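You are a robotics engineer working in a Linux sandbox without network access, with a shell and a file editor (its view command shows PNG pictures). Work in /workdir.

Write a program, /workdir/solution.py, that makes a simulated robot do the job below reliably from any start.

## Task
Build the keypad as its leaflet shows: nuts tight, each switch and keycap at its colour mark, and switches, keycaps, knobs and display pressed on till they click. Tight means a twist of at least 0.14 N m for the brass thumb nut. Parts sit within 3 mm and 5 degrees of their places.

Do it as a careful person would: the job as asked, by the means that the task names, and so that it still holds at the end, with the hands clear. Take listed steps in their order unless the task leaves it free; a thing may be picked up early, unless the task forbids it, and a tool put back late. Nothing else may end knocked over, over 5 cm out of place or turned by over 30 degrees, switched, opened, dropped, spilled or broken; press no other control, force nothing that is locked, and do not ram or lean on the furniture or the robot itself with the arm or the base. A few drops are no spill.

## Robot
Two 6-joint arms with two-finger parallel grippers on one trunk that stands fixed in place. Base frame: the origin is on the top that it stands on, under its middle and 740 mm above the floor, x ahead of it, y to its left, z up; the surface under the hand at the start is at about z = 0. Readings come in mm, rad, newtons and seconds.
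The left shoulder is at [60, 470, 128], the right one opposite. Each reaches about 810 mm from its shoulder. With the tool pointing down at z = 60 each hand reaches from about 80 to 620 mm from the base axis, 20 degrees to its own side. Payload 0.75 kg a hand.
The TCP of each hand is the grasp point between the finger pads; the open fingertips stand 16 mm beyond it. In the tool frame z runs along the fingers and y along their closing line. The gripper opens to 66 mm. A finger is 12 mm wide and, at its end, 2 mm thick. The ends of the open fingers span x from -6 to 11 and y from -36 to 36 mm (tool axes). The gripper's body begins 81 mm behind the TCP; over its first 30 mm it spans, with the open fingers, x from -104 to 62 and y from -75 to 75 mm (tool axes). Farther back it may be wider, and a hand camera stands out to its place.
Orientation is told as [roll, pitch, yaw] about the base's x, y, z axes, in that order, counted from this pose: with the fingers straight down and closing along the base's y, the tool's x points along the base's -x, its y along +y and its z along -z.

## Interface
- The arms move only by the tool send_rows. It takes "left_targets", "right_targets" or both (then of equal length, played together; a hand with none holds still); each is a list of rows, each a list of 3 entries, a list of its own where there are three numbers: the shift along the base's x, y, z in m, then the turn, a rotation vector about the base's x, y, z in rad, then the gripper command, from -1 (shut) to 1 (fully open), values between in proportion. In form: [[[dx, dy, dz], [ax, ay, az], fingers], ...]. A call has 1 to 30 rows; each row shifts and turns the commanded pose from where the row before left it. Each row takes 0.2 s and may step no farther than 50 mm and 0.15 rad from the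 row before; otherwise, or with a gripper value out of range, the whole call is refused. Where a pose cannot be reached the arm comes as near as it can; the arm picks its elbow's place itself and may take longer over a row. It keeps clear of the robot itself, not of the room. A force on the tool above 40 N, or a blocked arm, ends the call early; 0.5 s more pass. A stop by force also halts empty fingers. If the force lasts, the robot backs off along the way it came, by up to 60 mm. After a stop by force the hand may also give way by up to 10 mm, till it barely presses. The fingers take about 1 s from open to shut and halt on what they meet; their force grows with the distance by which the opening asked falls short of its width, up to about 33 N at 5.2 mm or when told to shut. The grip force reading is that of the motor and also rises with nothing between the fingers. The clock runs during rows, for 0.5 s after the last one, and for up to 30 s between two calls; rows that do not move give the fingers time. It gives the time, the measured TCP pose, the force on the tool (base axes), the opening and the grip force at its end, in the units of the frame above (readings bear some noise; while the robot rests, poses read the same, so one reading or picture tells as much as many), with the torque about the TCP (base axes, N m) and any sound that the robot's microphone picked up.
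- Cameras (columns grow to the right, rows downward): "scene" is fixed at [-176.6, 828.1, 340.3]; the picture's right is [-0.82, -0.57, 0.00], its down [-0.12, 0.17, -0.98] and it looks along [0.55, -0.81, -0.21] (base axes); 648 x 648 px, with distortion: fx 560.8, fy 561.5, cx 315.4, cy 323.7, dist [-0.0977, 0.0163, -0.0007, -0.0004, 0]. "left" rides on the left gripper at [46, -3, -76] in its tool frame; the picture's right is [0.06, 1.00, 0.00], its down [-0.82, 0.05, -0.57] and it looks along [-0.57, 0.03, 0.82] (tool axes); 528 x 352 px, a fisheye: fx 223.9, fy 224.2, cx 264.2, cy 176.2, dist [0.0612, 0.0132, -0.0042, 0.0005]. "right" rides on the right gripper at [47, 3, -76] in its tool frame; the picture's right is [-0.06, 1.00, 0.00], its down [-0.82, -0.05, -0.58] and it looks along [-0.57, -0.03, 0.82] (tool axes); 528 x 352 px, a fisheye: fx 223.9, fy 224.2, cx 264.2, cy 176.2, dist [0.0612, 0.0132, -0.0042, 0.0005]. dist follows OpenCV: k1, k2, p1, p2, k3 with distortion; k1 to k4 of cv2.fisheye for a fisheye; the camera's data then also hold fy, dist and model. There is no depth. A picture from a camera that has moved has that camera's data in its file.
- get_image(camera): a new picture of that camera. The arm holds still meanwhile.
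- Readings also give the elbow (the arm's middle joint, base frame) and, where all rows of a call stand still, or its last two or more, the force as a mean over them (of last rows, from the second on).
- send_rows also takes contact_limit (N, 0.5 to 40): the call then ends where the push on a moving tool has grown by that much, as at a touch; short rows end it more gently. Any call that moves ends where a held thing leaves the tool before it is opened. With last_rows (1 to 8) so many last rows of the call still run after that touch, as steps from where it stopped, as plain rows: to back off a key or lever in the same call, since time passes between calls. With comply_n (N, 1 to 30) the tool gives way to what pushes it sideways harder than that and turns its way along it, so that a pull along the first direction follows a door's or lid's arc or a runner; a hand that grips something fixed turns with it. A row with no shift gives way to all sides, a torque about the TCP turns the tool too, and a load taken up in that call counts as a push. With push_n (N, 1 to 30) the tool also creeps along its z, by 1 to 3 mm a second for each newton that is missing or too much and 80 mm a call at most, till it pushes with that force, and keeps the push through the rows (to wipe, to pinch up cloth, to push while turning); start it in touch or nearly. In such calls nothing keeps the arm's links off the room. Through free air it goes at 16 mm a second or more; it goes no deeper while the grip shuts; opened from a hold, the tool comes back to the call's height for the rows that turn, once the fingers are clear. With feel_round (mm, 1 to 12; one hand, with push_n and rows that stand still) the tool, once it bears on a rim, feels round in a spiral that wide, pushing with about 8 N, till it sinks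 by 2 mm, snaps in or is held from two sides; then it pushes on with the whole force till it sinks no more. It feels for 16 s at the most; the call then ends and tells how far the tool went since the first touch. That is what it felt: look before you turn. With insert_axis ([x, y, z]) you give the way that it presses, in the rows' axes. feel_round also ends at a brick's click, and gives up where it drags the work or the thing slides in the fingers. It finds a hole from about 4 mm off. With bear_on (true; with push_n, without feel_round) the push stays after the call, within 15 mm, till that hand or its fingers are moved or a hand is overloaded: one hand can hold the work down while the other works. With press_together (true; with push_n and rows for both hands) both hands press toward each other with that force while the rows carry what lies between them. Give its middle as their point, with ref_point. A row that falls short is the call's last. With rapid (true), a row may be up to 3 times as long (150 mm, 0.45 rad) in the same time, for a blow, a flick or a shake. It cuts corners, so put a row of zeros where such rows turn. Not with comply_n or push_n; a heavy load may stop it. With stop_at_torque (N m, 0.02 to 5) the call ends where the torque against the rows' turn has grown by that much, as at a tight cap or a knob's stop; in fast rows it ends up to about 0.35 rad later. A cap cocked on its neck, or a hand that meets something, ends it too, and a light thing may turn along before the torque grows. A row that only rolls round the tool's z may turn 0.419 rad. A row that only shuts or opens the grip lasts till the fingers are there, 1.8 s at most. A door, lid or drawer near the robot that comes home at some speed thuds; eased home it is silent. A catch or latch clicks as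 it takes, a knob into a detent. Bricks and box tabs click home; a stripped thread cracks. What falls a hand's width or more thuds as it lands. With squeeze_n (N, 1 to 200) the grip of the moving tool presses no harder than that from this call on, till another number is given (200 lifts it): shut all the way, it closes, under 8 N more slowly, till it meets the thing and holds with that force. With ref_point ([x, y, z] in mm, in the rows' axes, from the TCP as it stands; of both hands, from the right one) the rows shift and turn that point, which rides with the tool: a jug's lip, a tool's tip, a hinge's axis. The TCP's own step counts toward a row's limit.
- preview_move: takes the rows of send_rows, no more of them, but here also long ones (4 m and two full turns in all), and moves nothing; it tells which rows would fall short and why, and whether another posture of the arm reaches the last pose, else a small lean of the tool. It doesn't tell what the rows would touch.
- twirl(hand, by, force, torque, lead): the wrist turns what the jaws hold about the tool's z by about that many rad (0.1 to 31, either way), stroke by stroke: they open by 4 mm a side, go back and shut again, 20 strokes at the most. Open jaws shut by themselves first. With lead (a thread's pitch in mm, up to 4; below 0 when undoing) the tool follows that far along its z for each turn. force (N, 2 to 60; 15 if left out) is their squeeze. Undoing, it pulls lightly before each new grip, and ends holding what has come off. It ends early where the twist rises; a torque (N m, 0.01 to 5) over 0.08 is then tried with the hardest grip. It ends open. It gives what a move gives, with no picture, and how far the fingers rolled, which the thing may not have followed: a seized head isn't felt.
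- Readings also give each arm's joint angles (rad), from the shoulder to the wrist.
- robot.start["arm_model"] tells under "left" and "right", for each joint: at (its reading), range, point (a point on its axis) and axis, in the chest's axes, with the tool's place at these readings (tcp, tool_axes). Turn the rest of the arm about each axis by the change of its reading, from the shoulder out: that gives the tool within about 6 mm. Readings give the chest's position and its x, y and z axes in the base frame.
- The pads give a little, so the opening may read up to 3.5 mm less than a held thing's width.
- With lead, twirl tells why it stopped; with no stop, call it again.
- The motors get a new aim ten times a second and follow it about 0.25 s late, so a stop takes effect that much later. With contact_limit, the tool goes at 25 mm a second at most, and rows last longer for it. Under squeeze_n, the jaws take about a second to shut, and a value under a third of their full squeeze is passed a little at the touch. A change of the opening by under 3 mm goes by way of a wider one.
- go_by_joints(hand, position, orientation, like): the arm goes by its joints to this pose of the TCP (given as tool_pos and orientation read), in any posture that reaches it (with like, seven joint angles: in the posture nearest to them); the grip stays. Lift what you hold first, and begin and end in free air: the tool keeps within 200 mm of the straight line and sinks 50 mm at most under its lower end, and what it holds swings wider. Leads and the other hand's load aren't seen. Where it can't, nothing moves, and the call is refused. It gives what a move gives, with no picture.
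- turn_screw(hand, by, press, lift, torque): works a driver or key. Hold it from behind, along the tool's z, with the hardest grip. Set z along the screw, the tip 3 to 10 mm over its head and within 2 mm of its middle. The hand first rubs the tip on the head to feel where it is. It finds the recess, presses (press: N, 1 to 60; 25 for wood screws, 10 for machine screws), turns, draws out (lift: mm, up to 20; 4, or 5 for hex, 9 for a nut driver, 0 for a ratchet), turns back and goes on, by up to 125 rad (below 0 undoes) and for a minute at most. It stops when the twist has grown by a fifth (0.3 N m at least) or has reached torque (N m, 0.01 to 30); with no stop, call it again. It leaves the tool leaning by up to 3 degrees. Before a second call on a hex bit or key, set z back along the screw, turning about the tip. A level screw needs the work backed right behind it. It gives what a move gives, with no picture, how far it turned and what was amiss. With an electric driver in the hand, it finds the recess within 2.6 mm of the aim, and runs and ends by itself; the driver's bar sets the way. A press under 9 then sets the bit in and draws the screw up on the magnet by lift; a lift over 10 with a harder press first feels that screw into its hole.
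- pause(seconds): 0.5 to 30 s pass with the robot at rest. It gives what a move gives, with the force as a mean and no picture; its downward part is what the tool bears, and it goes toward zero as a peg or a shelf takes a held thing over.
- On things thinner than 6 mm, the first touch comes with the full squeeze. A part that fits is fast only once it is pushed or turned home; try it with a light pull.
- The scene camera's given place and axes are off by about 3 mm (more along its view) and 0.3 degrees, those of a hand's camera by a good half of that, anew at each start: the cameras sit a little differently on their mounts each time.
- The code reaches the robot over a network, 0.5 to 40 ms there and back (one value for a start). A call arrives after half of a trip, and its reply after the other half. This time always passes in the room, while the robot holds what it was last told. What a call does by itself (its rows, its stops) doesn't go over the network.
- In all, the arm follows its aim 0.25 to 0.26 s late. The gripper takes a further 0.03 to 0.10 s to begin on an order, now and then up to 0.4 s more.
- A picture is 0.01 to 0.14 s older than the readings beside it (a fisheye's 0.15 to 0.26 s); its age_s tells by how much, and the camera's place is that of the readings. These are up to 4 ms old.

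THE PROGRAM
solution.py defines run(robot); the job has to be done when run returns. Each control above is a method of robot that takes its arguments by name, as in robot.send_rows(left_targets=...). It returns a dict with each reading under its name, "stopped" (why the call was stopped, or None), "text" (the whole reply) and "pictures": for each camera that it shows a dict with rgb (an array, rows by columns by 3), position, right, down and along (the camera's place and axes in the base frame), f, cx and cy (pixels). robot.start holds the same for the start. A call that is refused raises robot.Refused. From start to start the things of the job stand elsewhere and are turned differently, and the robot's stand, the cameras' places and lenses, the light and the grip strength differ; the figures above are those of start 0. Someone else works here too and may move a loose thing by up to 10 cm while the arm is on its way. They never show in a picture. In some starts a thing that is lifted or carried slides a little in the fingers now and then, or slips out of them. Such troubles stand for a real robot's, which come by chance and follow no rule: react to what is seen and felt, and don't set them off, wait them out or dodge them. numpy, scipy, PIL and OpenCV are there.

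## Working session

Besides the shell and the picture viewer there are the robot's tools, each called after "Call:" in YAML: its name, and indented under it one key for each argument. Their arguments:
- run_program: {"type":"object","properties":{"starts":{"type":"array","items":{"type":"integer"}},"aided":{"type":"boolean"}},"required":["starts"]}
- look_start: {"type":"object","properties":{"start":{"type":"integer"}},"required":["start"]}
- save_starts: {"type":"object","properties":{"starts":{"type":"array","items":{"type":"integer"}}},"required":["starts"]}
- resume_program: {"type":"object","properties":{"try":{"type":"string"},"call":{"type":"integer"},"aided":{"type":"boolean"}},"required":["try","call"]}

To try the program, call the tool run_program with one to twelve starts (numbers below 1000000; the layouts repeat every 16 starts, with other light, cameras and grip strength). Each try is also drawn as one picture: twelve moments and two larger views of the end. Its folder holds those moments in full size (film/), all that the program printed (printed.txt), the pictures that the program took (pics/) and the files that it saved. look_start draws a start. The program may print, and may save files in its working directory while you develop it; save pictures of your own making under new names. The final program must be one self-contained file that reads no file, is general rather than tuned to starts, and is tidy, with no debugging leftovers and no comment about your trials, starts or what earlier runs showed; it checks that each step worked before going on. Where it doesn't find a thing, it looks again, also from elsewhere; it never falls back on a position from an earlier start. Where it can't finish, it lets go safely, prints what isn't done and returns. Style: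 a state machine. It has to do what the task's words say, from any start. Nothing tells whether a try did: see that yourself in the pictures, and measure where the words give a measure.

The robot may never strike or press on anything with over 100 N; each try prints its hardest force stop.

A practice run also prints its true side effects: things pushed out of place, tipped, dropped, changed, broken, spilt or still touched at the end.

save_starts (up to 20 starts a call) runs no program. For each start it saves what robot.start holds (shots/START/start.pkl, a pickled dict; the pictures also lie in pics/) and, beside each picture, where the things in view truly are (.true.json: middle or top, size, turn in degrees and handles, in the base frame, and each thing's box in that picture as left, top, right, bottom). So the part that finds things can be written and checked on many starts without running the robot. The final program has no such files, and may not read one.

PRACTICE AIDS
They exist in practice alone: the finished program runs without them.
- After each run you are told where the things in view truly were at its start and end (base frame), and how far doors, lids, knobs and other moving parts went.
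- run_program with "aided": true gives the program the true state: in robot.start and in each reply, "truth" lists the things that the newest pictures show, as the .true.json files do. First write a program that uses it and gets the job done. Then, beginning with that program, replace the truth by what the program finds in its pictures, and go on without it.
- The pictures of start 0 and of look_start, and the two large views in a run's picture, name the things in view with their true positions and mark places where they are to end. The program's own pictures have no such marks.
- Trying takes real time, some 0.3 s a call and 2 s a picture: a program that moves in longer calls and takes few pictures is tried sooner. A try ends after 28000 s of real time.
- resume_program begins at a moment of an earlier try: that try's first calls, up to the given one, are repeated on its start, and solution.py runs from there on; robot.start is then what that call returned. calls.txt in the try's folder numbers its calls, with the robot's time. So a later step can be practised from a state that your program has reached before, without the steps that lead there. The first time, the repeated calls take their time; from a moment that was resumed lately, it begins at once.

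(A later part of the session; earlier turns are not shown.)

```bash
cd /workdir; cat src/o_plan.py; cat src/f_find.py
```

```text
# ---------------------------------------------------------------- choosing grips and places

# For each kind of part: how high above its underside the fingertips take it, the height of its underside in the
# case's frame where it first meets its seat and when it is home, and the hardest push to give it.
Fitting = namedtuple("Fitting", "tips entry home force")
FITTINGS = {"nut": Fitting(2.5, STUD_TOP, 16.6, 0), "switch": Fitting(6.5, 16.6, 11.6, 16),
            "cap": Fitting(3, 26.6, 22.6, 14), "display": Fitting(2, 15.6, 11.6, 18), "knob": Fitting(3, 30, 20, 18)}
NUT_OFF_MIDDLE = 2.5    # a nut is held nearer to the tool's axis than the middle of the fingertips is
# part is the pose of the part, tool that of the tool in the part's frame; direct grips are fit for mounting it.
Grip = namedtuple("Grip", "cost part tool width gap direct")
# end is -1 or 1 along the case, grip the tool's pose in the case's frame, way the poses that the case goes through.
Drag = namedtuple("Drag", "worth side end grip way")


def clearance(points, boxes):
    """How far the points stay from the table and from boxes, each a pose and two corners; below 0 inside."""
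    least = points[:, 2].min()
    for frame, (low, high) in boxes:
        local = (points - frame[:3, 3]) @ frame[:3, :3]
        beyond = np.maximum(low - local, local - high)
        least = min(least, np.min(np.linalg.norm(np.maximum(beyond, 0), axis=1) + np.minimum(beyond.max(axis=1), 0)))
    return least


def finger_ends(gap):
    """Points on the outside of the fingers' ends, in the tool's frame."""
    rings = [(16.2, -1.4, 8.5, 2), (9, -4, 10, 5), (2, -6.5, 11.3, 8), (-10, -11, 13.7, 13.5)]
    return np.array([(x, sign * (gap / 2 + y), z) for z, back, front, thick in rings
                     for x in np.linspace(back, front, 3) for y in (0, thick) for sign in (1, -1)])


def crowding(tool, gap, boxes):
    """The cost of the fingers and the gripper's body coming near to other things."""
    return shortfall([clearance(apply(tool, finger_ends(gap)), boxes) / 2.2, clearance(apply(tool, GRIPPER_BODY), boxes) / 12])


def grips(side, kind, frame, boxes):
    """The ways to take hold of a small part, the best first."""
    shape, options = SHAPES[kind], []
    if not shape.period and tilt_of(frame) > 0.1:
        frame = frame @ level((0, 0, 0), np.arctan2(-frame[2, 0], frame[2, 1]))
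    for quarter in np.arange(0, 3.99, 1 if shape.period else 1 / 3):
        lengthwise = kind == "display" and quarter % 2 == 1
        part = frame @ level((0, 0, 0), (quarter - lengthwise) * np.pi / 2)
        width = shape.size[0 if lengthwise else 1]
        tools = [(grip_pose(shape.middle, lengthwise * np.pi / 2, lean) @ pose((0, 0, depth)), 1 + abs(lean) - depth / 8, False)
                 for lean in np.radians(range(-150, 151, 10)) for depth in (3, 1, -1)]
        if tilt_of(frame) < 0.12 and lengthwise == (kind == "display"):
            tool = grip_pose(FITTINGS[kind].tips * UP, lengthwise * np.pi / 2)
            tools.append((tool @ pose((NUT_OFF_MIDDLE * (kind == "nut"), 0, 0)), 0, True))
        for tool, cost, direct in tools:
            if (part @ tool)[2, 2] < -0.6:
                cost += 2 * strain(side, part @ tool) + 2 * abs((part @ tool)[2, 1])
                options += [Grip(cost + crowding(part @ tool, width + room, boxes) + extra, part, tool, width, width + room, direct)
                            for room, extra in ((15, 0), (7, 0.4)) if cost < 6]
    return sorted(options, key=first)


def setting_down(side, kind, held, at, boxes):
    """The tool pose that sets a held part down on this point as nearly upright as the arm can."""
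    options = []
    for yaw, lean in product(np.arange(12) * np.pi / 6, np.arange(-0.85, 0.66, 0.05)):
        tool = grip_pose(at, yaw, lean)
        lowest = min(SHAPES[kind].lowest(tool @ held), apply(tool, finger_ends(20))[:, 2].min())
        tool = raised(tool, at[2] - lowest)
        cost = 3 * tilt_of(tool @ held) + strain(side, tool) + strain(side, raised(tool, 60))
        options.append((cost + shortfall([clearance(apply(tool, GRIPPER_BODY), boxes) / 15]), tool))
    return min(options, key=first)[1]


def board_grips():
    """The tool poses that hold a board by its long edges, with the nearer hole in the camera's view."""
    return [grip_pose((-32 * np.cos(yaw), 0, -1.5), yaw) for yaw in (0, np.pi)]


def footprint(board, frame):
    return apply(frame, square(*board.size[:2]))


def awkwardness(case, boards_left, mat):
    """How badly the case lies for the arms that have to work on it."""
    ends = apply(case, [(x, y + CIRCUIT.seat[1], 0) for x, y in ENCODERS])
    room = [(575 - reach_of("right", ends).max()) / 35, (ends[:, 0].min() - 150) / 40, (440 - ends[:, 0].max()) / 30,
            (min(inside(mat, corner) for corner in footprint(CASE, case)) + 15) / 20]
    if boards_left:
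        room.append((575 - reach_of("left", apply(case, [(0, 0, 0), (0, STUD_Y, 0)])).max()) / 30)
    return shortfall(room)


def beside_case(case, points):
    """How far points lie outside the case, seen from above."""
    local = (np.reshape(points, (-1, 3)) - case[:3, 3]) @ case[:3, :2]
    return np.linalg.norm(np.maximum(np.abs(local) - CASE.size[:2] / 2, 0), axis=1)


def dragged(case, end, goal):
    """The poses that the case goes through as the stud at one end (-1 or 1) is lifted and led to its goal.

    The feet at the other end trail behind it, like the wheel of a barrow."""
    stud, feet = (end * STUD_X[1], STUD_Y, 0), (-end * 110, 0, 0)
    frames = [level(case[:3, 3], yaw_of(case))]
    start = apply(frames[0], stud)
    stop = np.r_[apply(goal, stud)[:2], start[2]]
    for at in np.linspace(start, stop, 2 + int(np.linalg.norm(stop - start) / 8))[1:]:
        before, after = (complex(*(point - apply(frames[-1], feet))[:2]) for point in (apply(frames[-1], stud), at))
        frames.append(level(at, yaw_of(frames[-1]) + np.angle(after / before)) @ pose(-np.array(stud)))
    return frames


def next_drag(case, goal, mat, side_in_use):
    """The drag that brings the case nearest to its goal, an end that hangs over the mat's edge first; or None."""
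    options = []
    for side, end, yaw in product(SHOULDERS, (-1, 1), (0, np.pi)):
        grip = grip_pose((end * STUD_X[1], STUD_Y, CASE.size[2]), yaw)
        way = list(takewhile(lambda frame: span_of(side, frame @ grip) < 612 and strain(side, eased(side, frame @ grip, 585)) < 1,
                             dragged(case, end, goal)))
        if len(way) > 2:
            overhang = max(25 - inside(mat, apply(case, (end * 110, 0, 0))), 0)
            ease = 4 * (side == side_in_use) + 0.5 * end * np.cos(yaw) - 3 * min(strain(side, case @ grip), 2)
            options.append(Drag(len(way) + overhang + ease, side, end, grip, way))
    return max(options, key=first, default=None)


def in_the_way(way, goal, points):
    """Which small parts, given by their middles, the case would touch on this way or crowd at its goal."""
    return (np.min([beside_case(frame, points) for frame in way], axis=0) < 22) | (beside_case(goal, points) < 32)


def place_for_case(case, boards_left, mat, boards, parts):
    """A pose for the case that the arms reach well and that keeps clear of boards and parts, given as points."""
    options = []
    for x, y, yaw in product(range(250, 371, 10), range(-110, 41, 10), np.radians(range(-60, 61, 10))):
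        goal = level((x, y, case[2, 3]), yaw_of(case) + wrap(yaw - yaw_of(case), np.pi))
        way = np.linalg.norm(step_to(case, goal) * (1, 1, 0, 0, 0, 100))
        near_boards = shortfall(beside_case(goal, boards).min(initial=100) / 15 - 0.5)
        options.append((awkwardness(goal, boards_left, mat) + near_boards + way / 3000, goal))
    options = [(cost + 0.15 * in_the_way(line(case, goal, 20), goal, parts).sum(), goal) for cost, goal in sorted(options, key=first)[:100]]
    return min(options, key=first)[1]


# ---------------------------------------------------------------- finding the small parts

# Each part is (kind, paint), in the leaflet's order.
PARTS = ([("nut", "brass")] * 2 + [(kind, colour) for kind in ("switch", "cap") for colour in COLOURS]
         + [("display", "purple")] + [("knob", "grey")] * 2)
PAINT_HUES = {"red": 3, "brown": 20, "brass": 40, "yellow": 43, "green": 127, "blue": 220, "purple": 263}
FAINT_EDGE = 2.5
# The feet of the robot's pole and arms, as middle and radius.
FEET = [((0, 0), 65), ((60, -470), 100), ((60, 470), 100)]


def find_mat(views):
    """The corners of the grey mat, as far as it lies on the right arm's side."""
    grid = ground_grid((120, -500), (510, 150), MAT_TOP, 2.0)
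    rgb = seen_from_above(views, [view.rgb for view in views], grid)[0]
    grey = (rgb[..., 0] - rgb[..., 2] < 0.15 * rgb.max(axis=2)) & (rgb.max(axis=2) > 90)
    grey = cv2.morphologyEx(grey.astype(np.uint8), cv2.MORPH_OPEN, np.ones((9, 9), np.uint8))
    _, labels, stats, _ = cv2.connectedComponentsWithStats(grey)
    grey = labels == 1 + np.argmax(stats[1:, cv2.CC_STAT_AREA])
    xs, ys = grid[:, 0, 0], grid[0, :, 1]
    columns, rows = grey.sum(axis=0) > 80, grey.sum(axis=1) > 150
    near, far = xs[grey.argmax(axis=0)], xs[::-1][grey[::-1].argmax(axis=0)]
    slope, *_ = theilslopes(near[columns], ys[columns])
    near, far = (np.median((edge - slope * ys)[columns]) for edge in (near, far))
    end = np.median((ys[grey.argmax(axis=1)] + slope * xs)[rows])
    return apply(level((0, 0, 0), -slope), [(near, end, 0), (far, end, 0), (far, 400, 0), (near, 400, 0)])


def inside(corners, point):
    """How far a point lies inside a polygon; below 0 outside."""
    return cv2.pointPolygonTest(np.array(corners[:, :2], np.float32), (float(point[0]), float(point[1])), True)


def floors_at(view, at):
    """The heights on which a small part may rest here, by the colour of the ground around it."""
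    pixels = view.project(np.vstack([at + circle(diameter, 0) for diameter in (38, 48)]))
    colours = sample(view.rgb, pixels)[view.shows(pixels)]
    grey = np.mean(np.r_[colours[:, 0] - colours[:, 2] < 0.15 * colours.max(axis=1), 0.5])
    return [MAT_TOP] if grey > 0.8 else [0.0] if grey < 0.2 else [MAT_TOP, 0.0]


def strangeness(view):
    """How much each pixel differs from the ground around it."""
    total = cv2.blur(np.dstack([view.rgb, np.ones_like(view.free)]) * view.free[..., None], (41, 41))
    filled = np.where(view.free[..., None] > 0, view.rgb, total[..., :3] / (total[..., 3:] + 1e-6))
    width = int(55 * view.focal[0] / view.camera[2, 3]) | 1
    ground = cv2.medianBlur(np.clip(filled * 0.8, 0, 255).astype(np.uint8), min(width, 151)) / np.float32(0.8)
    return misfit(view.rgb - shaded(ground, view.rgb)).astype(np.float32)


def blobs(views, region):
    """The places where something small and round stands out from the ground, and how clearly."""
    cell, width = 1.5, 8 / 1.5
    grid = ground_grid(region[0], region[1], 12, cell)
    image = cv2.GaussianBlur(seen_from_above(views, [strangeness(view) for view in views], grid)[0], (0, 0), width)
    xx, yy, xy = (cv2.Sobel(image, cv2.CV_32F, *order) / 4 for order in ((2, 0), (0, 2), (1, 1)))
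    roundness = (-(xx + yy) / 2 - np.hypot((xx - yy) / 2, xy)) * width ** 2
    peaks = (roundness == cv2.dilate(roundness, np.ones((21, 21), np.uint8))) & (roundness > 0.1)
    return list(zip(grid[peaks], roundness[peaks]))


def clear_views(views, at, count):
    """The nearest views that show all of a small part here."""
    ring = at + circle(26, 0)
    usable = [view for view in views if near_camera(view, at, 1.3) and view.shows(view.project(ring)).mean() > 0.85]
    return sorted(usable, key=lambda view: np.linalg.norm(view.camera[:3, 3] - at))[:count]


def edge_field(rgb):
    """For each pixel the direction of its edge, as a doubled angle; 1 long where the edge is clear."""
    image = cv2.GaussianBlur(rgb.astype(np.float32) @ CONTRAST.T, (0, 0), 0.6)
    across, down = cv2.Sobel(image, -1, 1, 0) / 8, cv2.Sobel(image, -1, 0, 1) / 8
    field = np.dstack([np.sum(across ** 2 - down ** 2, axis=2), np.sum(2 * across * down, axis=2)])
    return field / (np.sum(across ** 2 + down ** 2, axis=2, keepdims=True) + np.float32(FAINT_EDGE ** 2))


class Matcher:
    """Compares the edges of a drawn part with those of a picture, up to some mm around a point."""

    def __init__(self, view, at, shape, around):
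        radius = np.linalg.norm(shape.size) / 2
        self.view, self.at, self.shape = view, at, shape
        self.small, large = Patch(view, at, radius), Patch(view, at, radius + around)
        self.field = edge_field(large.rgb) * cv2.erode(large.free, np.ones((5, 5), np.uint8))[..., None]
        self.power = np.sum(self.field ** 2, axis=2)

    def match(self, frame):
        """How alike the edges are at best, from 0 to 1, and the pose shifted sideways to that place."""
        drawn = self.small.paint(self.shape, frame, self.shape.inks, np.float32((100, 100, 160)))
        template = edge_field(drawn)
        covered = cv2.dilate((drawn[..., 2] < 130).astype(np.float32), np.ones((3, 3), np.uint8))
        power = cv2.matchTemplate(self.power, covered, cv2.TM_CCORR) + np.sum(template ** 2)
        scores = 2 * cv2.matchTemplate(self.field, template, cv2.TM_CCORR) / power
        _, score, _, pixel = cv2.minMaxLoc(scores)
        pixel = self.view.project(self.at) + pixel - (len(scores) - 1) / 2
        return score, pose(self.view.on_plane(self.view.rays(pixel), self.at[2]) - self.at) @ frame


def paint_of(patches, kind, frame):
    """The paint, among those of this kind of part, that its colour comes nearest to; None if it is like none."""
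    shape, totals = SHAPES[kind], np.full((2, 4), 1e-6)
    for patch in patches:
        cover = patch.cover(shape, frame)[..., 1:]
        glare = (patch.rgb.min(axis=2) > 175) & (kind in ("nut", "knob", "display"))
        for material in (BODY, BLACK):
            weights = cover[..., shape.materials[1:] == material].sum(axis=2) ** 4 * patch.free * (1 - 0.95 * glare)
            totals[material] += np.r_[np.tensordot(weights, patch.rgb), weights.sum()]
    body, black = (totals[:, :3] / totals[:, 3:]).astype(np.float32)
    if body.max() < 45 or kind == "switch" and black.max() > 0.8 * body.max():
        return None
    hue, saturation, _ = cv2.cvtColor(body.reshape(1, 1, 3), cv2.COLOR_RGB2HSV).ravel()
    paints = [paint for other, paint in PARTS if other == kind]
    if saturation < (0.1 if shape.mirrors else 0.24):
        return next((paint for paint in paints if paint not in PAINT_HUES), None)
    apart = {paint: abs(wrap(hue - PAINT_HUES[paint], 360)) for paint in paints if paint in PAINT_HUES}
    return min((paint for paint in apart if apart[paint] < 35), key=apart.get, default=None)


def patches_of(views, kind, frame):
    shape = SHAPES[kind]
    return [Patch(view, apply(frame, shape.middle), np.linalg.norm(shape.size) / 2 + 7) for view in views]


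def likeness(views, kind, frame):
    """How well a part in this pose matches the edges in the pictures."""
    shape = SHAPES[kind]
    return float(np.mean([Matcher(view, apply(frame, shape.middle), shape, 0).match(frame)[0] for view in views]))


def guesses(view, at, kind, floor, tilts, around):
    """For each tilt, how alike the best match is and its pose; the best first."""
    shape, found = SHAPES[kind], []
    for tilt in np.radians(tilts):
        period = 2 * np.pi if tilt % np.pi else shape.period
        frames = [shape.resting(at, floor, yaw, tilt) for yaw in np.arange(0, period - 0.01, np.pi / 12).tolist() or [0]]
        middle = view.on_plane(view.rays(view.project(at)), apply(frames[0], shape.middle)[2])
        matcher = Matcher(view, middle, shape, around)
        found.append(max((matcher.match(pose(np.r_[(middle - at)[:2], 0]) @ frame) for frame in frames), key=first))
    return sorted(found, key=first, reverse=True)


def upright_parts(view, at, around):
    """For each part that may stand here: how alike it is, and its pose."""
    fits, floor = {}, np.mean(floors_at(view, at))
    for kind, shape in SHAPES.items():
        score, frame = guesses(view, at, kind, floor, (0,), around + 6 * (kind == "display"))[0]
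        patches = patches_of([view], kind, frame)
        paint = score > 0.4 and paint_of(patches, kind, frame)
        if paint:
            frame = fit_shape(patches, (kind, paint), frame, (2, 2, 0, 0, 0, 0.15 * bool(shape.period)), (1, 0))
            fits[kind, paint] = max(score, likeness([view], kind, frame)) + 0.1 * (paint in ("grey", "white")), frame
    return fits


def lying_parts(views, at, kind):
    """The same for one kind of part in any way that it can lie or lean, from two pictures."""
    fits, floor = {}, np.mean(floors_at(views[0], at))
    seeds = [seed for view in views for seed in guesses(view, at, kind, floor, SHAPES[kind].rests, 12)[:3]]
    for _, frame in seeds:
        patches = patches_of(views, kind, frame)
        paint = paint_of(patches, kind, frame)
        if paint:
            spreads = (4, 4, 4, 0.25, 0.25, 0.25 * bool(SHAPES[kind].period or tilt_of(frame)))
            frame = fit_shape(patches, (kind, paint), frame, spreads, (2, 2, 1, 1, 0, 0))
            pale = paint in ("grey", "white") and tilt_of(frame) < 1
            paint, fit = paint_of(patches, kind, frame), (likeness(views, kind, frame) + 0.1 * pale, frame)
        if paint:
            fits[kind, paint] = max(fit, fits.get((kind, paint), fit), key=first)
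    return fits


def knob_places(views, region):
    """The places that look like a knob, which hardly stands out from the mat but by its edges."""
    found = []
    for at in ground_grid(region[0], region[1], 15, 30.0).reshape(-1, 3):
        for view in clear_views(views, at, 1):
            score, frame = guesses(view, at, "knob", MAT_TOP, (0,), 18)[0]
            found += [(apply(frame, (0, 0, 4)), score)] if score > 0.45 else []
    return sorted(found, key=lambda entry: -entry[1])


class Sighting:
    """Something small that stands out from the ground, with the parts that it is like."""

    def __init__(self, at, clearness, fits, disturbed=False):
        self.at, self.clearness = at, clearness
        self.disturbed = disturbed      # whether it may have fallen or been knocked
        self.ruled_out, self.views = set(), []
        self.take(fits)

    def take(self, fits):
        """Takes over these fits, each a likeness and a pose by its part, and the place of a convincing one."""
        self.fits = fits
        score, part = self.best()
        if score > 0.75:
            self.at = apply(fits[part][1], SHAPES[part[0]].middle)

    def best(self):
        return max(((score, part) for part, (score, _) in self.fits.items()), default=(0, None))

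    def inspect(self, look, part):
        """Fits the parts to a close picture, and to a second one unless the first shows one standing upright."""
        self.views = [look([])]
        fits = upright_parts(self.views[0], self.at, 14)
        self.take(fits)
        if self.best()[0] < 0.82 or self.disturbed or len(floors_at(self.views[0], self.at)) > 1:
            self.views.append(look(self.views))
            fits = {}
            for kind in {kind for kind, paint in PARTS if paint == part[1]}:
                fits.update(lying_parts(self.views, self.at, kind))
            self.take({**{other: fit for other, fit in self.fits.items() if other[1] != part[1]}, **fits})

    def rating(self, part):
        """How likely this is the part. What is like no part may still be one that lies on its side."""
        own = self.fits.get(part, (0,))[0]
        rival = max([score for other, (score, _) in self.fits.items() if other != part], default=0)
        same_paint = any(paint == part[1] for _, paint in self.fits)
        odd = 0.3 * min(self.clearness, 0.6) + 0.2 * same_paint + 0.2
        return max(own, odd) - 2 * max(rival - max(own, 0.75), 0)


def find_sightings(views, footprint, region):
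    """The small things that lie in a region, outside the footprint of the case."""
    places, sightings = blobs(views, region), []
    for at, _ in knob_places(views, region):
        places += [(at, 0.1)] if all(np.linalg.norm((at - other)[:2]) > 10 for other, _ in places) else []
    for at, clearness in places:
        apart = [np.linalg.norm(at[:2] - middle) - radius - 6 for middle, radius in FEET] + [-inside(footprint, at)]
        if min(apart) > 6 and clear_views(views, at, 1):
            options = [upright_parts(view, at, 8) for view in clear_views(views, at, 2)]
            fits = {part: fit for option in options for part, fit in option.items()
                    if fit[0] >= max(other.get(part, fit)[0] for other in options)}
            sightings.append(Sighting(at, clearness, fits))
    kept = []
    for sighting in sorted(sightings, key=lambda entry: -entry.best()[0]):
        kept += [sighting] if all(np.linalg.norm((sighting.at - other.at)[:2]) > 14 for other in kept) else []
    return kept
```

```bash
cd /workdir; cat src/c_align.py; cat src/d_boards.py
```

```text
# ---------------------------------------------------------------- first calibration from coloured outlines

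# Hue range in degrees and least saturation of the strong colours.
HUES = {"red": (350, 372, 0.5), "pink": (320, 350, 0.4), "orange": (14, 35, 0.72), "yellow": (39, 60, 0.68),
        "green": (95, 165, 0.35), "blue": (200, 240, 0.5), "purple": (250, 290, 0.35)}
BENCH = np.array([(10, -580), (525, 450)])


def colour_mask(rgb, name):
    hue, saturation, value = cv2.split(cv2.cvtColor(rgb.astype(np.float32), cv2.COLOR_RGB2HSV))
    low, high, least = HUES[name]
    return (((hue - low) % 360 < high - low) & (saturation > least) & (value > 35)).astype(np.uint8)


def on_bench(points):
    return np.all((points[..., :2] > BENCH[0]) & (points[..., :2] < BENCH[1]), axis=-1)


def near_camera(view, points, ratio=1.25):
    """Whether points are seen from steeply enough above."""
    away = points - view.camera[:3, 3]
    return np.hypot(away[..., 0], away[..., 1]) < -ratio * away[..., 2]


def align_views(calibration, views, heights, touches):
    """Fits the calibration so that the outlines of coloured things fall together in all the views.

    heights gives, for each colour to be used, the height of its things and how unsure that is; touches are the
    joint angles at which the fingertips bore on the mat."""
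    distances, outlines = [], []
    for view in views:
        distances.append([])
        rays, colours = [], []
        for index, (name, (height, _)) in enumerate(heights.items()):
            mask = cv2.morphologyEx(colour_mask(view.rgb, name), cv2.MORPH_OPEN, np.ones((2, 2), np.uint8))
            contours = [c for c in cv2.findContours(mask, cv2.RETR_EXTERNAL, cv2.CHAIN_APPROX_NONE)[0] if len(c) > 20]
            mask = cv2.drawContours(np.zeros_like(mask), contours, -1, 1, -1)
            inner = cv2.erode(mask, np.ones((3, 3), np.uint8))
            distances[-1].append(np.minimum(cv2.distanceTransform(1 - mask, cv2.DIST_L2, 5), 200)
                                 - cv2.distanceTransform(inner, cv2.DIST_L2, 5))
            for contour in contours:
                pixels = contour[::max(5, len(contour) // 30), 0]
                pixels = pixels[sample(cv2.blur(view.free, (5, 5)), pixels) > 0.99] if len(pixels) else pixels
                points = view.on_plane(view.rays(pixels), height)
                rays.extend(view.rays(pixels[near_camera(view, points) & on_bench(points)]))
                colours.extend([index] * (len(rays) - len(colours)))
        outlines.append((np.reshape(rays, (-1, 3)), np.array(colours, int)))
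    owner = np.concatenate([np.full(len(colours), i) for i, (_, colours) in enumerate(outlines)])
    colour = np.concatenate([colours for _, colours in outlines])
    levels, doubts = np.array(list(heights.values()), float).T
    count = len(calibration.values)
    spreads = np.r_[calibration.SPREADS, doubts]

    def scene(values):
        cameras = [calibration.true_pose(view.joints, values[:count]) @ calibration.mount for view in views]
        points = [view.on_plane(rays, (levels + values[count:])[colours], camera)
                  for view, camera, (rays, colours) in zip(views, cameras, outlines)]
        return cameras, np.vstack(points)

    def above_mat(values):
        tools = [calibration.true_pose(joints, values[:count]) for joints in touches]
        return np.array([apply(tool, (FINGER_MIDDLE, 0, FINGERTIP))[2] - MAT_TOP for tool in tools])

    values = np.r_[calibration.values, np.zeros(len(levels))]
    for scale in (16, 16, 12, 12, 8, 8, 6, 4, 4, 3, 2, 2, 1.5, 1.5, 1.5, 1.5):
        cameras, points = scene(values)
        pairs = []
        for i, view in enumerate(views):
            pixels = view.project(points, cameras[i])
            usable = (owner != i) & view.shows(pixels) & near_camera(view, points)
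            pairs += [(i, k, np.flatnonzero(usable & (colour == k))) for k in range(len(levels))]
        pairs = [pair for pair in pairs if len(pair[2])]
        chosen = [(i, k, index, views[i].project(points[index], cameras[i])) for i, k, index in pairs]
        gaps = np.concatenate([sample(distances[i][k], at) for i, k, _, at in chosen])
        uphill = np.vstack([np.array([sample(distances[i][k], at + d) - sample(distances[i][k], at - d)
                                      for d in np.eye(2)]).T / 2 for i, k, _, at in chosen])

        def along(trial):
            trial_cameras, trial_points = scene(trial)
            moved = np.vstack([views[i].project(trial_points[index], trial_cameras[i]) for i, _, index in pairs])
            return np.sum(moved * uphill, axis=1)

        misses, tip_slopes = jacobian(above_mat, values, spreads / 100)
        slopes = np.vstack([jacobian(along, values, spreads / 100)[1], tip_slopes])
        errors = np.r_[gaps, misses]
        trust = np.r_[np.abs(gaps) < 4 * scale, np.full(len(touches), 1000)]
        values = values + 1.3 * robust_step(slopes, errors, scale, values, spreads / 4, trust)
    log('  aligned',calibration.side,'%.2f'%np.mean(np.abs(gaps)<2),np.degrees(values[:10]).round(2),values[10:].round(1),'touches',above_mat(np.r_[calibration.values,levels]).round(1),'->',above_mat(values).round(1))  #dbg
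    calibration.values = values[:count]


# ---------------------------------------------------------------- the large parts, followed by their outlines

def score_image(view, name):
    """An image that is high on things of this look and low around them."""
    if name not in view.scores:
        red, green, blue = cv2.split(view.rgb)
        brightest = np.maximum(np.maximum(red, green), blue)
        greenness = 2 * np.maximum(green - np.maximum(red, blue), 0)
        view.scores.update(green=greenness, plain=-greenness,
                           pink=np.maximum(np.minimum(red - green, 3 * (blue - green) + 30), 0),
                           orange=np.maximum(red - green / 2 - blue / 2, 0), bright=brightest, dark=-brightest)
    return view.scores[name]


def square(length, width, height=0.0, middle=(0, 0)):
    corners = np.array([(-1, -1), (1, -1), (1, 1), (-1, 1)]) * (length / 2, width / 2) + middle
    return np.c_[corners, np.full(4, height)]


def circle(diameter, height, middle=(0, 0)):
    angles = np.arange(18) * np.pi / 9
    return np.c_[diameter / 2 * np.c_[np.cos(angles), np.sin(angles)] + middle, np.full(18, height)]


def block(ring, bottom):
    """The lowest and the highest corner of the box under a ring."""
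    return np.array([np.r_[ring.min(axis=0)[:2], bottom], ring.max(axis=0)])


class Outline:
    """Points on the top edge of a solid or of a hole in it; the look tells the solid from what lies beside it."""

    def __init__(self, look, ring, depth=0.0, hole=False, step=3.0):
        self.look, self.ring, self.depth, self.hole, self.step = look, ring, depth, hole, step
        ring = ring[::-1] if hole else ring
        if len(ring) == 4:
            self.points, self.directions = trace(np.vstack([ring, ring[:1]]), step, margin=1.5)
        else:
            self.points, self.directions = ring, unit(np.roll(ring, -1, axis=0) - np.roll(ring, 1, axis=0))
        self.outward = np.cross(self.directions, (0, 0, 1))

    def shifted(self, by):
        return Outline(self.look, self.ring + by, self.depth, self.hole, self.step)


class Board:
    """A large flat part.

    seat is its origin in the case's frame, blocks hide its outlines, and areas are (look, ring, weight) for the
    search from above."""

    def __init__(self, name, size, seat, outlines, blocks, areas):
        self.name, self.size, self.seat = name, np.array(size, float), np.array(seat, float)
        self.outlines, self.blocks, self.areas = outlines, blocks, areas
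        top = square(*size)
        self.rim = trace(np.vstack([top, top[:1]]), 10.0)[0]


COLOURS = ("red", "brown", "blue", "white", "green", "yellow")
KEY_X = dict(zip(COLOURS, (np.arange(6) - 2.5) * 19.05))
RACK_TOP, CASE_FEET = 20.0, 2.0
STUD_X, STUD_Y, STUD_TOP = (-76, 76), -15.0, 22.0
ENCODERS = [(-105, 15), (105, 15)]
RIM = square(244, 6, 15.5, (0, 32))
MARKS = {colour: square(14.2, 5.5, 2, (x, -12.2)) for colour, x in KEY_X.items()}
HEADER = square(12, 5, 5.6, (0, 16))
COMPONENTS = [HEADER, square(10, 10, 2.8, (-57, 18))] + [square(12, 12, 8.1, at) for at in ENCODERS]
INSET = np.array([(0.3,), (-0.3,)])     # keeps a block from hiding its own outline
CASE = Board("case", (244, 70, 10), (0, 0, 0),
             [Outline("dark", square(244, 70, 10), 10), Outline("orange", RIM, 5.5)],
             [block(RIM, 10) + INSET],
             [("dark", square(244, 64, 10, (0, -3)), 1), ("orange", RIM, 10)])
CIRCUIT = Board("circuit board", (232, 56, 1.6), (0, STUD_Y + 13, 10),
                [Outline("green", square(232, 56, 1.6), 1.6)]
                + [Outline("plain", ring, ring[0, 2] - 1.6, step=2.0) for ring in COMPONENTS]
                + [Outline("green", circle(5.8, 1.6, (x, -13)), 1.6, hole=True) for x in STUD_X],
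                [block(ring, 1) + INSET for ring in COMPONENTS] + [block(square(7, 7, 20, at), 2) for at in ENCODERS],
                [("green", square(232, 56, 1.6), 1)] + [("green", ring, -6) for ring in COMPONENTS])
DAMPER = Board("damper", (172, 28, 3), (0, STUD_Y, 11.6),
               [Outline("pink", square(172, 28, 3), 3), Outline("pink", square(112.6, 16.6, 3), 3, hole=True)]
               + [Outline("pink", circle(5.8, 3, (x, 0)), 3, hole=True) for x in STUD_X], [],
               [("pink", square(172, 28, 3), 1), ("pink", square(112, 16, 3), -1.5)])
PLATE = Board("switch plate", (176, 31, 2), (0, STUD_Y, 14.6),
              [Outline("dark", square(176, 31, 2), 2)]
              + [Outline("bright", ring, step=1.5) for colour, ring in MARKS.items() if colour != "brown"], [],
              [("dark", square(176, 31, 2), 1), ("dark", square(190, 45, 2), -0.4)]
              + [(colour, MARKS[colour], 10) for colour in ("red", "blue", "green", "yellow")])
BOARDS = (CIRCUIT, DAMPER, PLATE)


def stack(boards, blocks=()):
    """The case with these boards on it, as one part."""
    outlines, blocks = list(CASE.outlines), CASE.blocks + list(blocks)
    for board in boards:
        blocks += [entry + board.seat for entry in board.blocks]
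        blocks.append(block(square(*board.size), 0) + board.seat + INSET)
        shown = {CIRCUIT: board.outlines[:-2], DAMPER: board.outlines[:PLATE not in boards], PLATE: board.outlines[1:]}[board]
        outlines += [outline.shifted(board.seat) for outline in shown]
    areas = [("green", square(232, 56, 11.6, CIRCUIT.seat[:2]), 1), ("orange", RIM, 10),
             ("green", square(*PLATE.size, PLATE.seat[:2]), -1)]
    return Board("keypad", CASE.size, CASE.seat, outlines, blocks, areas if boards else CASE.areas)


def hidden(eye, points, blocks):
    """Which points the blocks hide from the eye."""
    result = np.zeros(len(points), bool)
    toward = eye - points
    toward[np.abs(toward) < 1e-6] = 1e-6
    for low, high in blocks:
        first, second = (low - points) / toward, (high - points) / toward
        enter, leave = np.minimum(first, second).max(axis=1), np.maximum(first, second).min(axis=1)
        result |= (enter < leave) & (leave > 0.01) & (enter < 1)
    return result


def measure_outlines(view, board, frame, reach):
    """Finds the outlines near where they are expected.

    Returns the points in the part's frame, where the picture has them, weighted edge normals, whether they lie on
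    edges that run along or across the part, and how many points of either sort should have shown."""
    eye = apply(inverse(frame), view.camera[:3, 3])
    rows, expected = [], 0
    for outline in board.outlines:
        # Where a side shows, a narrow one blurs into the top edge; of a wide one the lower edge is taken.
        drop = np.outer((np.sum((eye - outline.points) * outline.outward, axis=1) > 0) * outline.depth, (0, 0, 1))
        directions = outline.directions @ frame[:3, :3].T
        pixels, normals = view.edge_normals(apply(frame, outline.points), directions)
        side = np.abs(np.sum((view.project(apply(frame, outline.points - drop)) - pixels) * normals, axis=1))
        wide = (side > 5) | (outline.look in ("dark", "plain"))
        points = outline.points - drop * np.where(wide, 1, 0.5)[:, None]
        pixels, normals = view.edge_normals(apply(frame, points), directions)
        offsets, strength = find_edges(score_image(view, outline.look), pixels, normals, reach)
        found = pixels + normals * offsets[:, None]
        usable = ~hidden(eye, points, board.blocks) & near_camera(view, apply(frame, points), 2.2)
        usable &= view.shows(found - 2.5 * normals) & view.shows(found + 2.5 * normals)
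        sorts = np.abs(outline.directions[:, :2]) > 0.7
        expected += sorts[usable].sum(axis=0)
        usable &= (strength > 10) & (np.abs(offsets) < reach)
        weights = 1 / np.hypot(1, np.where(wide, np.minimum(side, 1.5), side))
        rows.append((points[usable], found[usable], (normals * weights[:, None])[usable], sorts[usable]))
    return [np.vstack(column) for column in zip(*rows)] + [expected]


def follow_outlines(views, board, frame, spreads, reaches=(8, 6, 4, 3, 2, 2)):
    """Fits a part's pose to pictures; spreads tells how far it may be off, in the part's own axes.

    Returns the pose, and the shares of its lengthwise and of its crosswise edges that the pictures bear out."""
    step = np.zeros(6)
    for reach in reaches:
        measured = [measure_outlines(view, board, frame @ pose(step[:3], step[3:]), reach) for view in views]

        def misses(values):
            trial = frame @ pose(values[:3], values[3:])
            return np.concatenate([np.sum((view.project(apply(trial, points)) - found) * normals, axis=1)
                                   for view, (points, found, normals, *_) in zip(views, measured)])

        for _ in range(2):
            errors, slopes = jacobian(misses, step, [0.01] * 3 + [1e-4] * 3)
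            step = step + robust_step(slopes, errors, reach / 4, step, np.array(spreads) / 3)
    good = np.vstack([entry[3] for entry in measured])[np.abs(errors) < 0.8].sum(axis=0)
    follow_outlines.last=(good,sum(entry[4] for entry in measured))  #dbg
    return frame @ pose(step[:3], step[3:]), good / (5 + sum(entry[4] for entry in measured))


def look_mask(view, look):
    """1 where a picture has this look, below 0 where it has not."""
    if look == "dark":
        return np.clip((105 + score_image(view, look)) / 20, -1, 1) * ~colour_mask(view.rgb, "green").astype(bool)
    if look in ("green", "pink"):
        return np.clip((score_image(view, look) - 22) / 12, -1, 1)
    return 1.2 * cv2.dilate(colour_mask(view.rgb, look), np.ones((3, 3), np.uint8)).astype(np.float32) - 0.2


def seen_from_above(views, images, grid):
    """The mean of the images where they show the grid's points, and the sum of their weights."""
    total, weights = 0, 0
    for view, image in zip(views, images):
        pixels = view.project(grid)
        weight = view.shows(pixels) & near_camera(view, grid, 1.5)
        weight = weight * (view.camera[2, 3] - grid[..., 2]) / np.linalg.norm(grid - view.camera[:3, 3], axis=-1)
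        total, weights = total + (sample(image, pixels).T * weight.T ** 2).T, weights + weight ** 2
    return (total.T / (weights.T + 1e-3)).T.astype(np.float32), weights


def search_board(views, board, floor, region=BENCH):
    """The score and the pose of the best match for a part that lies on a floor of this height."""
    cell, reach = 2.0, 66
    grid = ground_grid(region[0], region[1], floor + board.areas[0][1][0, 2] + 1, cell)
    evidence = {look: seen_from_above(views, [look_mask(view, look) for view in views], grid)[0]
                for look in {area[0] for area in board.areas}}
    best = []
    for yaw in np.radians(np.arange(0, 360, 4)):
        score = 0
        for look, image in evidence.items():
            kernel = np.zeros((2 * reach + 1, 2 * reach + 1), np.float32)
            for _, ring, weight in (area for area in board.areas if area[0] == look):
                corners = np.round((apply(level((0, 0, 0), yaw), ring)[:, 1::-1] / cell + reach) * 8).astype(np.int32)
                kernel += weight * cv2.fillConvexPoly(np.zeros_like(kernel), corners, 1, shift=3)
            score = score + cv2.filter2D(image, -1, kernel, borderType=cv2.BORDER_CONSTANT)
        at = np.unravel_index(np.argmax(score), score.shape)
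        best.append((score[at], level(np.r_[grid[at][:2], floor], yaw)))
    return max(best, key=lambda entry: entry[0])
```

```bash
cd /workdir; cat src/e_small.py; cat tmp/harness.py; cat solution.py; cat tmp/ed.py
```

```text
# ---------------------------------------------------------------- the small parts, fitted by drawing them

BODY, BLACK = 0, 1
FINE = 3    # drawn points to a pixel's side
# Colour differences count more than differences of brightness.
CONTRAST = np.array([(0.35, 0.35, 0.35), (0.9, -0.9, 0), (0.5, 0.5, -1.0)], np.float32)


# The colour of each paint where the mat is MAT_GREY, and the least and the most light that it gives back.
PAINTS = {"red": ((172, 58, 52), 0.35, 1.5), "brown": ((118, 71, 48), 0.35, 1.4),
          "blue": ((56, 90, 160), 0.35, 1.5), "white": ((188, 182, 172), 0.5, 1.5),
          "green": ((60, 126, 68), 0.35, 1.5), "yellow": ((188, 150, 52), 0.35, 1.5),
          "brass": ((140, 103, 30), 0.25, 2.0), "grey": ((150, 149, 148), 0.3, 1.7),
          "purple": ((100, 62, 160), 0.3, 1.5), "black": ((40, 39, 38), 0.2, 1.3)}


def nearest_shade(colours, paint):
    """The nearest colours that a paint can take in light, shade and gloss."""
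    colour, least, most = PAINTS[paint]
    metric = CONTRAST.T @ CONTRAST
    toward, white = metric @ colour / (colour @ metric @ colour), metric.sum(axis=0) / metric.sum()
    gloss = 0
    for _ in range(4):
        shade = np.clip((colours - gloss) @ toward, least, most)[..., None] * colour
        gloss = np.clip((colours - shade) @ white, 0, 50)[..., None]
    return shade + gloss


def misfit(difference):
    """A robust measure of colour differences."""
    return np.log1p(np.sum((difference @ CONTRAST.T) ** 2, axis=-1) / 15 ** 2)


def shaded(background, rgb):
    """The background, darkened where a shadow explains the picture better."""
    share = np.sum(rgb * background, axis=-1) / (np.sum(background ** 2, axis=-1) + 1)
    return background * np.clip(share, 0.75, 1)[..., None]


class Shape:
    """A stack of solids, each given as (lower ring, upper ring, material, dark inlay on top or None)."""

    def __init__(self, solids, period, rests, mirrors=False):
        self.period, self.rests = period, rests     # the turn after which it looks alike; tilts it can lie at
        self.mirrors = mirrors                      # whether its top may glare
        self.materials, self.faces, corners = [BODY], [], []
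        for lower, upper, material, inlay in solids:
            count, group = len(lower), max(1, len(lower) // 6)
            faces = [([lower[i], lower[(i + 1) % count], upper[(i + 1) % count], upper[i]], material, i % group == 0)
                     for i in range(count)]
            faces += [(lower[::-1], material, True), (upper, material, True)]
            faces += [] if inlay is None else [(inlay, BLACK, True)]
            for ring, face_material, own_colour in faces:
                if own_colour:
                    self.materials.append(face_material)
                span = slice(len(corners), len(corners) + len(ring))
                self.faces.append((span, len(self.materials) - 1, lower[0, 2], upper[0, 2]))
                corners.extend(ring)
        self.corners, self.materials = np.array(corners), np.array(self.materials)
        self.anchors = np.array([self.corners[face[0]][0] for face in self.faces])
        self.normals = np.array([np.cross(*np.diff(self.corners[face[0]][:3], axis=0)) for face in self.faces])
        self.spans = np.array([face[2:] for face in self.faces])
        # Colours to draw it in when only its edges matter.
        self.inks = np.zeros((len(self.materials) - 1, 3))
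        for face, normal in zip(self.faces, unit(self.normals)):
            shade = 25 * abs(normal[2]) + 10 * bool(period) * abs(normal[0])
            self.inks[face[1] - 1] = np.array((100, 100, 100) if self.materials[face[1]] == BODY else (20, 20, 20)) + shade
        self.height = self.corners[:, 2].max()
        self.middle = np.array([0, 0, self.height / 2])
        self.size = np.ptp(self.corners, axis=0)

    def resting(self, at, floor, yaw=0.0, tilt=0.0):
        """Its pose when it lies on the floor with its middle over this point."""
        frame = level((0, 0, 0), yaw) @ pose(turn=(tilt, 0, 0))
        frame[:2, 3] = at[:2] - apply(frame, self.middle)[:2]
        frame[2, 3] = floor - self.lowest(frame)
        return frame

    def lowest(self, frame):
        return apply(frame, self.corners)[:, 2].min()

    def moved(self, frame, step):
        """The pose nudged about the part's middle."""
        return nudged(frame @ pose(self.middle), step) @ pose(-self.middle)


class Patch:
    """The piece of a picture around a small part."""

    def __init__(self, view, at, radius):
        self.view = view
        self.scale = view.focal[0] / np.linalg.norm(at - view.camera[:3, 3])
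        half = int(radius * self.scale) + 4
        self.corner, self.size = np.round(view.project(at)) - half, 2 * half + 1
        grid = self.corner + np.stack(np.meshgrid(np.arange(self.size), np.arange(self.size)), axis=-1)
        self.rgb, self.free = sample(view.rgb, grid), view.shows(grid).astype(np.float32)
        cell = np.arange(self.size * FINE) // FINE
        self.cells = (cell[:, None] * self.size + cell).ravel()

    def _draw(self, shape, frame, inks):
        """A finely drawn picture of the part, each face in its ink."""
        pixels = (self.view.project(apply(frame, shape.corners)) - self.corner + 0.5) * FINE - 0.5
        pixels = np.round(np.clip(pixels, -3000, 3000) * 8).astype(np.int32)
        eye = (self.view.camera[:3, 3] - frame[:3, 3]) @ frame[:3, :3]
        facing = np.flatnonzero(np.sum((eye - shape.anchors) * shape.normals, axis=1) > 0)
        farness = np.abs(np.clip(eye[2], shape.spans[facing, 0], shape.spans[facing, 1]) - eye[2])
        canvas = np.zeros((self.size * FINE, self.size * FINE, len(inks[0])), np.uint8)
        for index in facing[np.argsort(-farness, kind="stable")]:
            span, label = shape.faces[index][:2]
            cv2.fillConvexPoly(canvas, pixels[span], inks[label - 1], shift=3)
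        return canvas

    def cover(self, shape, frame):
        """Each pixel's share of the background and of each face."""
        count = len(shape.materials)
        labels = self._draw(shape, frame, [(label,) for label in range(1, count)]).ravel()
        shares = np.bincount(self.cells * count + labels, minlength=self.size ** 2 * count).astype(np.float32)
        return cv2.GaussianBlur(shares.reshape(self.size, self.size, count) / FINE ** 2, (0, 0), self.view.blur)

    def paint(self, shape, frame, colours, background):
        """The picture that the part would give."""
        drawn = self._draw(shape, frame, np.c_[colours / 1.25, np.full(len(colours), 255)].tolist())
        drawn = cv2.resize(drawn, (self.size, self.size), interpolation=cv2.INTER_AREA).astype(np.float32)
        drawn = cv2.GaussianBlur(drawn, (0, 0), self.view.blur)
        return 1.25 * drawn[..., :3] + (1 - drawn[..., 3:] / 255) * background

    def around(self, cover, margin):
        """The pixels on the part or within margin mm of it."""
        outside = (cover[..., 0] > 0.5).astype(np.uint8)
        return cv2.distanceTransform(outside, cv2.DIST_L2, 3) < margin * self.scale + 2 * self.view.blur + 0.5

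    def filled_in(self, hole):
        """The picture with the hole filled in from its surroundings."""
        total = np.dstack([self.rgb, np.ones_like(self.free)]) * (~hole * self.free)[..., None]
        near = cv2.GaussianBlur(total, (0, 0), 1.5)
        total = near + 0.02 * cv2.blur(near, (11, 11)) + 1e-4 * total.mean(axis=(0, 1))
        return total[..., :3] / (total[..., 3:] + 1e-12)

    def face_colours(self, cover, background, shape, paint):
        """The colour of each face that explains the picture best, kept near what its paint can look like."""
        faces = cover[..., 1:].reshape(self.size ** 2, -1)
        rest = (self.rgb - cover[..., :1] * background).reshape(-1, 3)
        weighted = faces.T * self.free.ravel()
        overlap, seen = weighted @ faces, weighted @ rest
        mean = seen.sum(axis=0) / (overlap.sum() + 1e-6)
        colours = np.linalg.solve(overlap + 0.3 * np.eye(len(overlap)), seen + 0.3 * mean)
        allowed = np.where(shape.materials[1:, None] == BLACK, nearest_shade(colours, "black"),
                           nearest_shade(colours, paint))
        if shape.mirrors and colours[-2:].max() > 1.1 * MAT_GREY:
            allowed[-2:] = colours[-2:]
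        return np.clip(allowed + np.clip(colours - allowed, -6, 6), 0, 315)


def fit_shape(patches, part, frame, spreads, margins=(3, 3, 2, 1, 0, 0, 0), prior=None):
    """Fits a small part's pose to pictures, from coarse to fine.

    spreads tells how far the pose may be off the prior; 0 holds a value. A margin tells, for one round,
    how far the pose may still be off."""
    shape, prior = SHAPES[part[0]], frame if prior is None else prior
    spreads = np.array(spreads, float)
    free = np.flatnonzero(spreads)
    step = step_to(prior @ pose(shape.middle), frame @ pose(shape.middle))
    probes = np.array([1, 1, 1.5, 0.1, 0.1, 0.1]) * 0.7 / patches[0].scale
    for margin in margins:
        slopes, errors = [], []
        for patch in patches:
            cover = patch.cover(shape, shape.moved(prior, step))
            region = patch.around(cover, margin)
            background = patch.filled_in(region)
            colours = patch.face_colours(cover, background, shape, part[1])

            def filtered(image):
                image = image @ CONTRAST.T * patch.free[..., None]
                if margin:
                    image = cv2.GaussianBlur(image, (0, 0), 0.5 * margin * patch.scale)
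                else:
                    image = image - 0.8 * cv2.blur(image, (9, 9))
                return image[region].ravel()

            def drawn(offset):
                return patch.paint(shape, shape.moved(prior, step + offset), colours, background)

            errors.append(filtered(drawn(0) - patch.rgb))
            slopes.append([filtered(drawn(probe / 2) - drawn(-probe / 2)) / probe.sum() for probe in np.diag(probes)[free]])
        change = robust_step(np.hstack(slopes).T, np.concatenate(errors), 40.0 if margin else 15.0, step[free],
                             spreads[free] / 4)
        limit = (3 + 2 * margin) * probes[free]
        step[free] += np.clip(1.3 * change, -limit, limit)
    return shape.moved(prior, step)


# tilts at which a part can lie are in degrees
SHAPES = {
    "switch": Shape([(square(12.2, 12.2, 0), square(13.8, 13.8, 1), BLACK, None),
                     (square(13.8, 13.8, 1), square(13.8, 13.8, 5), BLACK, None),
                     (square(15.6, 15.6, 5), square(13.9, 13.9, 11), BODY, square(7, 7, 11)),
                     (square(3.9, 1.3, 11), square(3.9, 1.3, 15), BODY, None),
                     (square(1.3, 3.9, 11), square(1.3, 3.9, 15), BODY, None)], np.pi / 2, (0, 30, 70, 96, 120, 144)),
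    "cap": Shape([(square(18, 18, 0), square(13.9, 13.9, 9.2), BODY, None)], np.pi / 2, (0, 20, 40, 102, 180)),
    "nut": Shape([(circle(11, 0), circle(11, 3.6), BODY, None),
                  (circle(19.6, 3.6), circle(19.6, 13), BODY, circle(5.5, 13))], 0, (0, 25, 110, 180), True),
    "knob": Shape([(circle(20, 0), circle(20, 12.8), BODY, None),
                   (circle(20, 12.8), circle(17.6, 14), BODY, None)], 0, (0, 25, 90), True),
    "display": Shape([(square(37.5, 17.6, 0), square(37.5, 17.6, 9), BODY, square(31.9, 11.8, 9))], np.pi,
                     (0, 25, 90, 180), True),
}
# dev harness: exec'd inside solution.py during development
exec(open('/workdir/tmp/dev.py').read())
import re,traceback
LOG=open('log.txt','w')
def log(*a): print(*a,file=LOG,flush=True)
def start_no(): return int(os.getcwd().split('start')[-1].split('_')[0])
def text(r): return ' '.join(l for l in r['text'].split('\n') if not re.match(r'(left_|right_|chest|time:|stops so far|hardest press|(left|right) joints allow)',l)).strip()[:200]
def ps(F): return '%s %s'%(F[:3,3].round(1),np.degrees(Rotation.from_matrix(F[:3,:3]).as_euler('xyz')).round(1))
class Spy:
    def __init__(s,robot): s.r=robot;s.start=robot.start;s.n=0;s.truth={};s.Refused=robot.Refused;s.last=None;s.time=0;s.tag=''
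    def __getattr__(s,name):
        f=getattr(s.r,name)
        def call(**k):
            r=f(**k);s.n+=1;s.last=r;s.time=r.get('time',s.time)
            for t in r.get('truth') or []: s.truth[t['name']]=t
            if name!='get_image' and text(r): log('  #%d'%s.n,name,{a:b for a,b in k.items() if a.startswith('stop')} or '','|',text(r))
            return r
        return call
def _look(a):
    r=a.robot.get_image(camera=a.side);p=r['pictures'][a.side]
    d=dict(h=a.side,pic=p,tag=a.robot.tag,op=float(a.reading('opening')),truth=r.get('truth'),cal=a.calibration.values.copy(),mount=a.calibration.mount,gains=a.gains,blur=a.calibration.blur)
    os.makedirs('rec',exist_ok=True);pickle.dump(d,open('rec/%04d.pkl'%a.robot.n,'wb'))
    v=View(p,a.calibration,float(a.reading('opening')),a.gains);v.n=a.robot.n;return v
Arm.look=_look
def traced(cls):
    import functools
    for name in 'survey clear_way move_case fetch_board lay_board put_board_back check_board find_part pick_part set_part_down check_hold align_part press_part press_from_above check_part run_nut_down take_nut_anew tighten_nut recover lose_part finish take_back final_check'.split():
        if not hasattr(cls,name): continue
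        def wrap_(f,name):
            @functools.wraps(f)
            def g(s):
                s.robot.tag=name+' '+(s.step.name if s.to_do else '');log('%s #%d t=%.0f cpu=%.0f wall=%.0f'%(s.robot.tag,s.robot.n,s.robot.time,time.process_time(),time.time()-T0));return f(s)
            return g
        setattr(cls,name,wrap_(getattr(cls,name),name))
T0=time.time();traced(Job)
def dev_run(robot,prepare=None):
    import contextlib
    J=Job(Spy(robot))
    if prepare: prepare(J)
    try:
        with contextlib.redirect_stdout(LOG): J.run()
    except Exception: log(traceback.format_exc())
    log('END t=%.0f'%J.robot.time)
exec(open('/workdir/tmp/harness.py').read())
MOST_FAILURES=3
def run(robot):
    def prepare(J):
        keep=('red','white') if start_no()%2 else ('brown','green')
        J.to_do=[s for s in J.to_do if s.board or s.kind in('nut','knob','display') or s.part[1] in keep]
        J.to_do.sort(key=lambda s:0 if s.board else 1 if s.kind in('knob','display') else 2 if s.kind!='nut' else 3)
    dev_run(robot,prepare)
def sub(f,a,b,n=1):
    f='/workdir/src/'+f;s=open(f).read();assert s.count(a)>=1,(f,a);assert n!=1 or s.count(a)==1,(f,a,s.count(a));open(f,'w').write(s.replace(a,b))
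def between(f,a,b,new):
    f='/workdir/src/'+f;s=open(f).read();i=s.index(a);j=s.index(b,i) if b else len(s);open(f,'w').write(s[:i]+new+s[j:])
```

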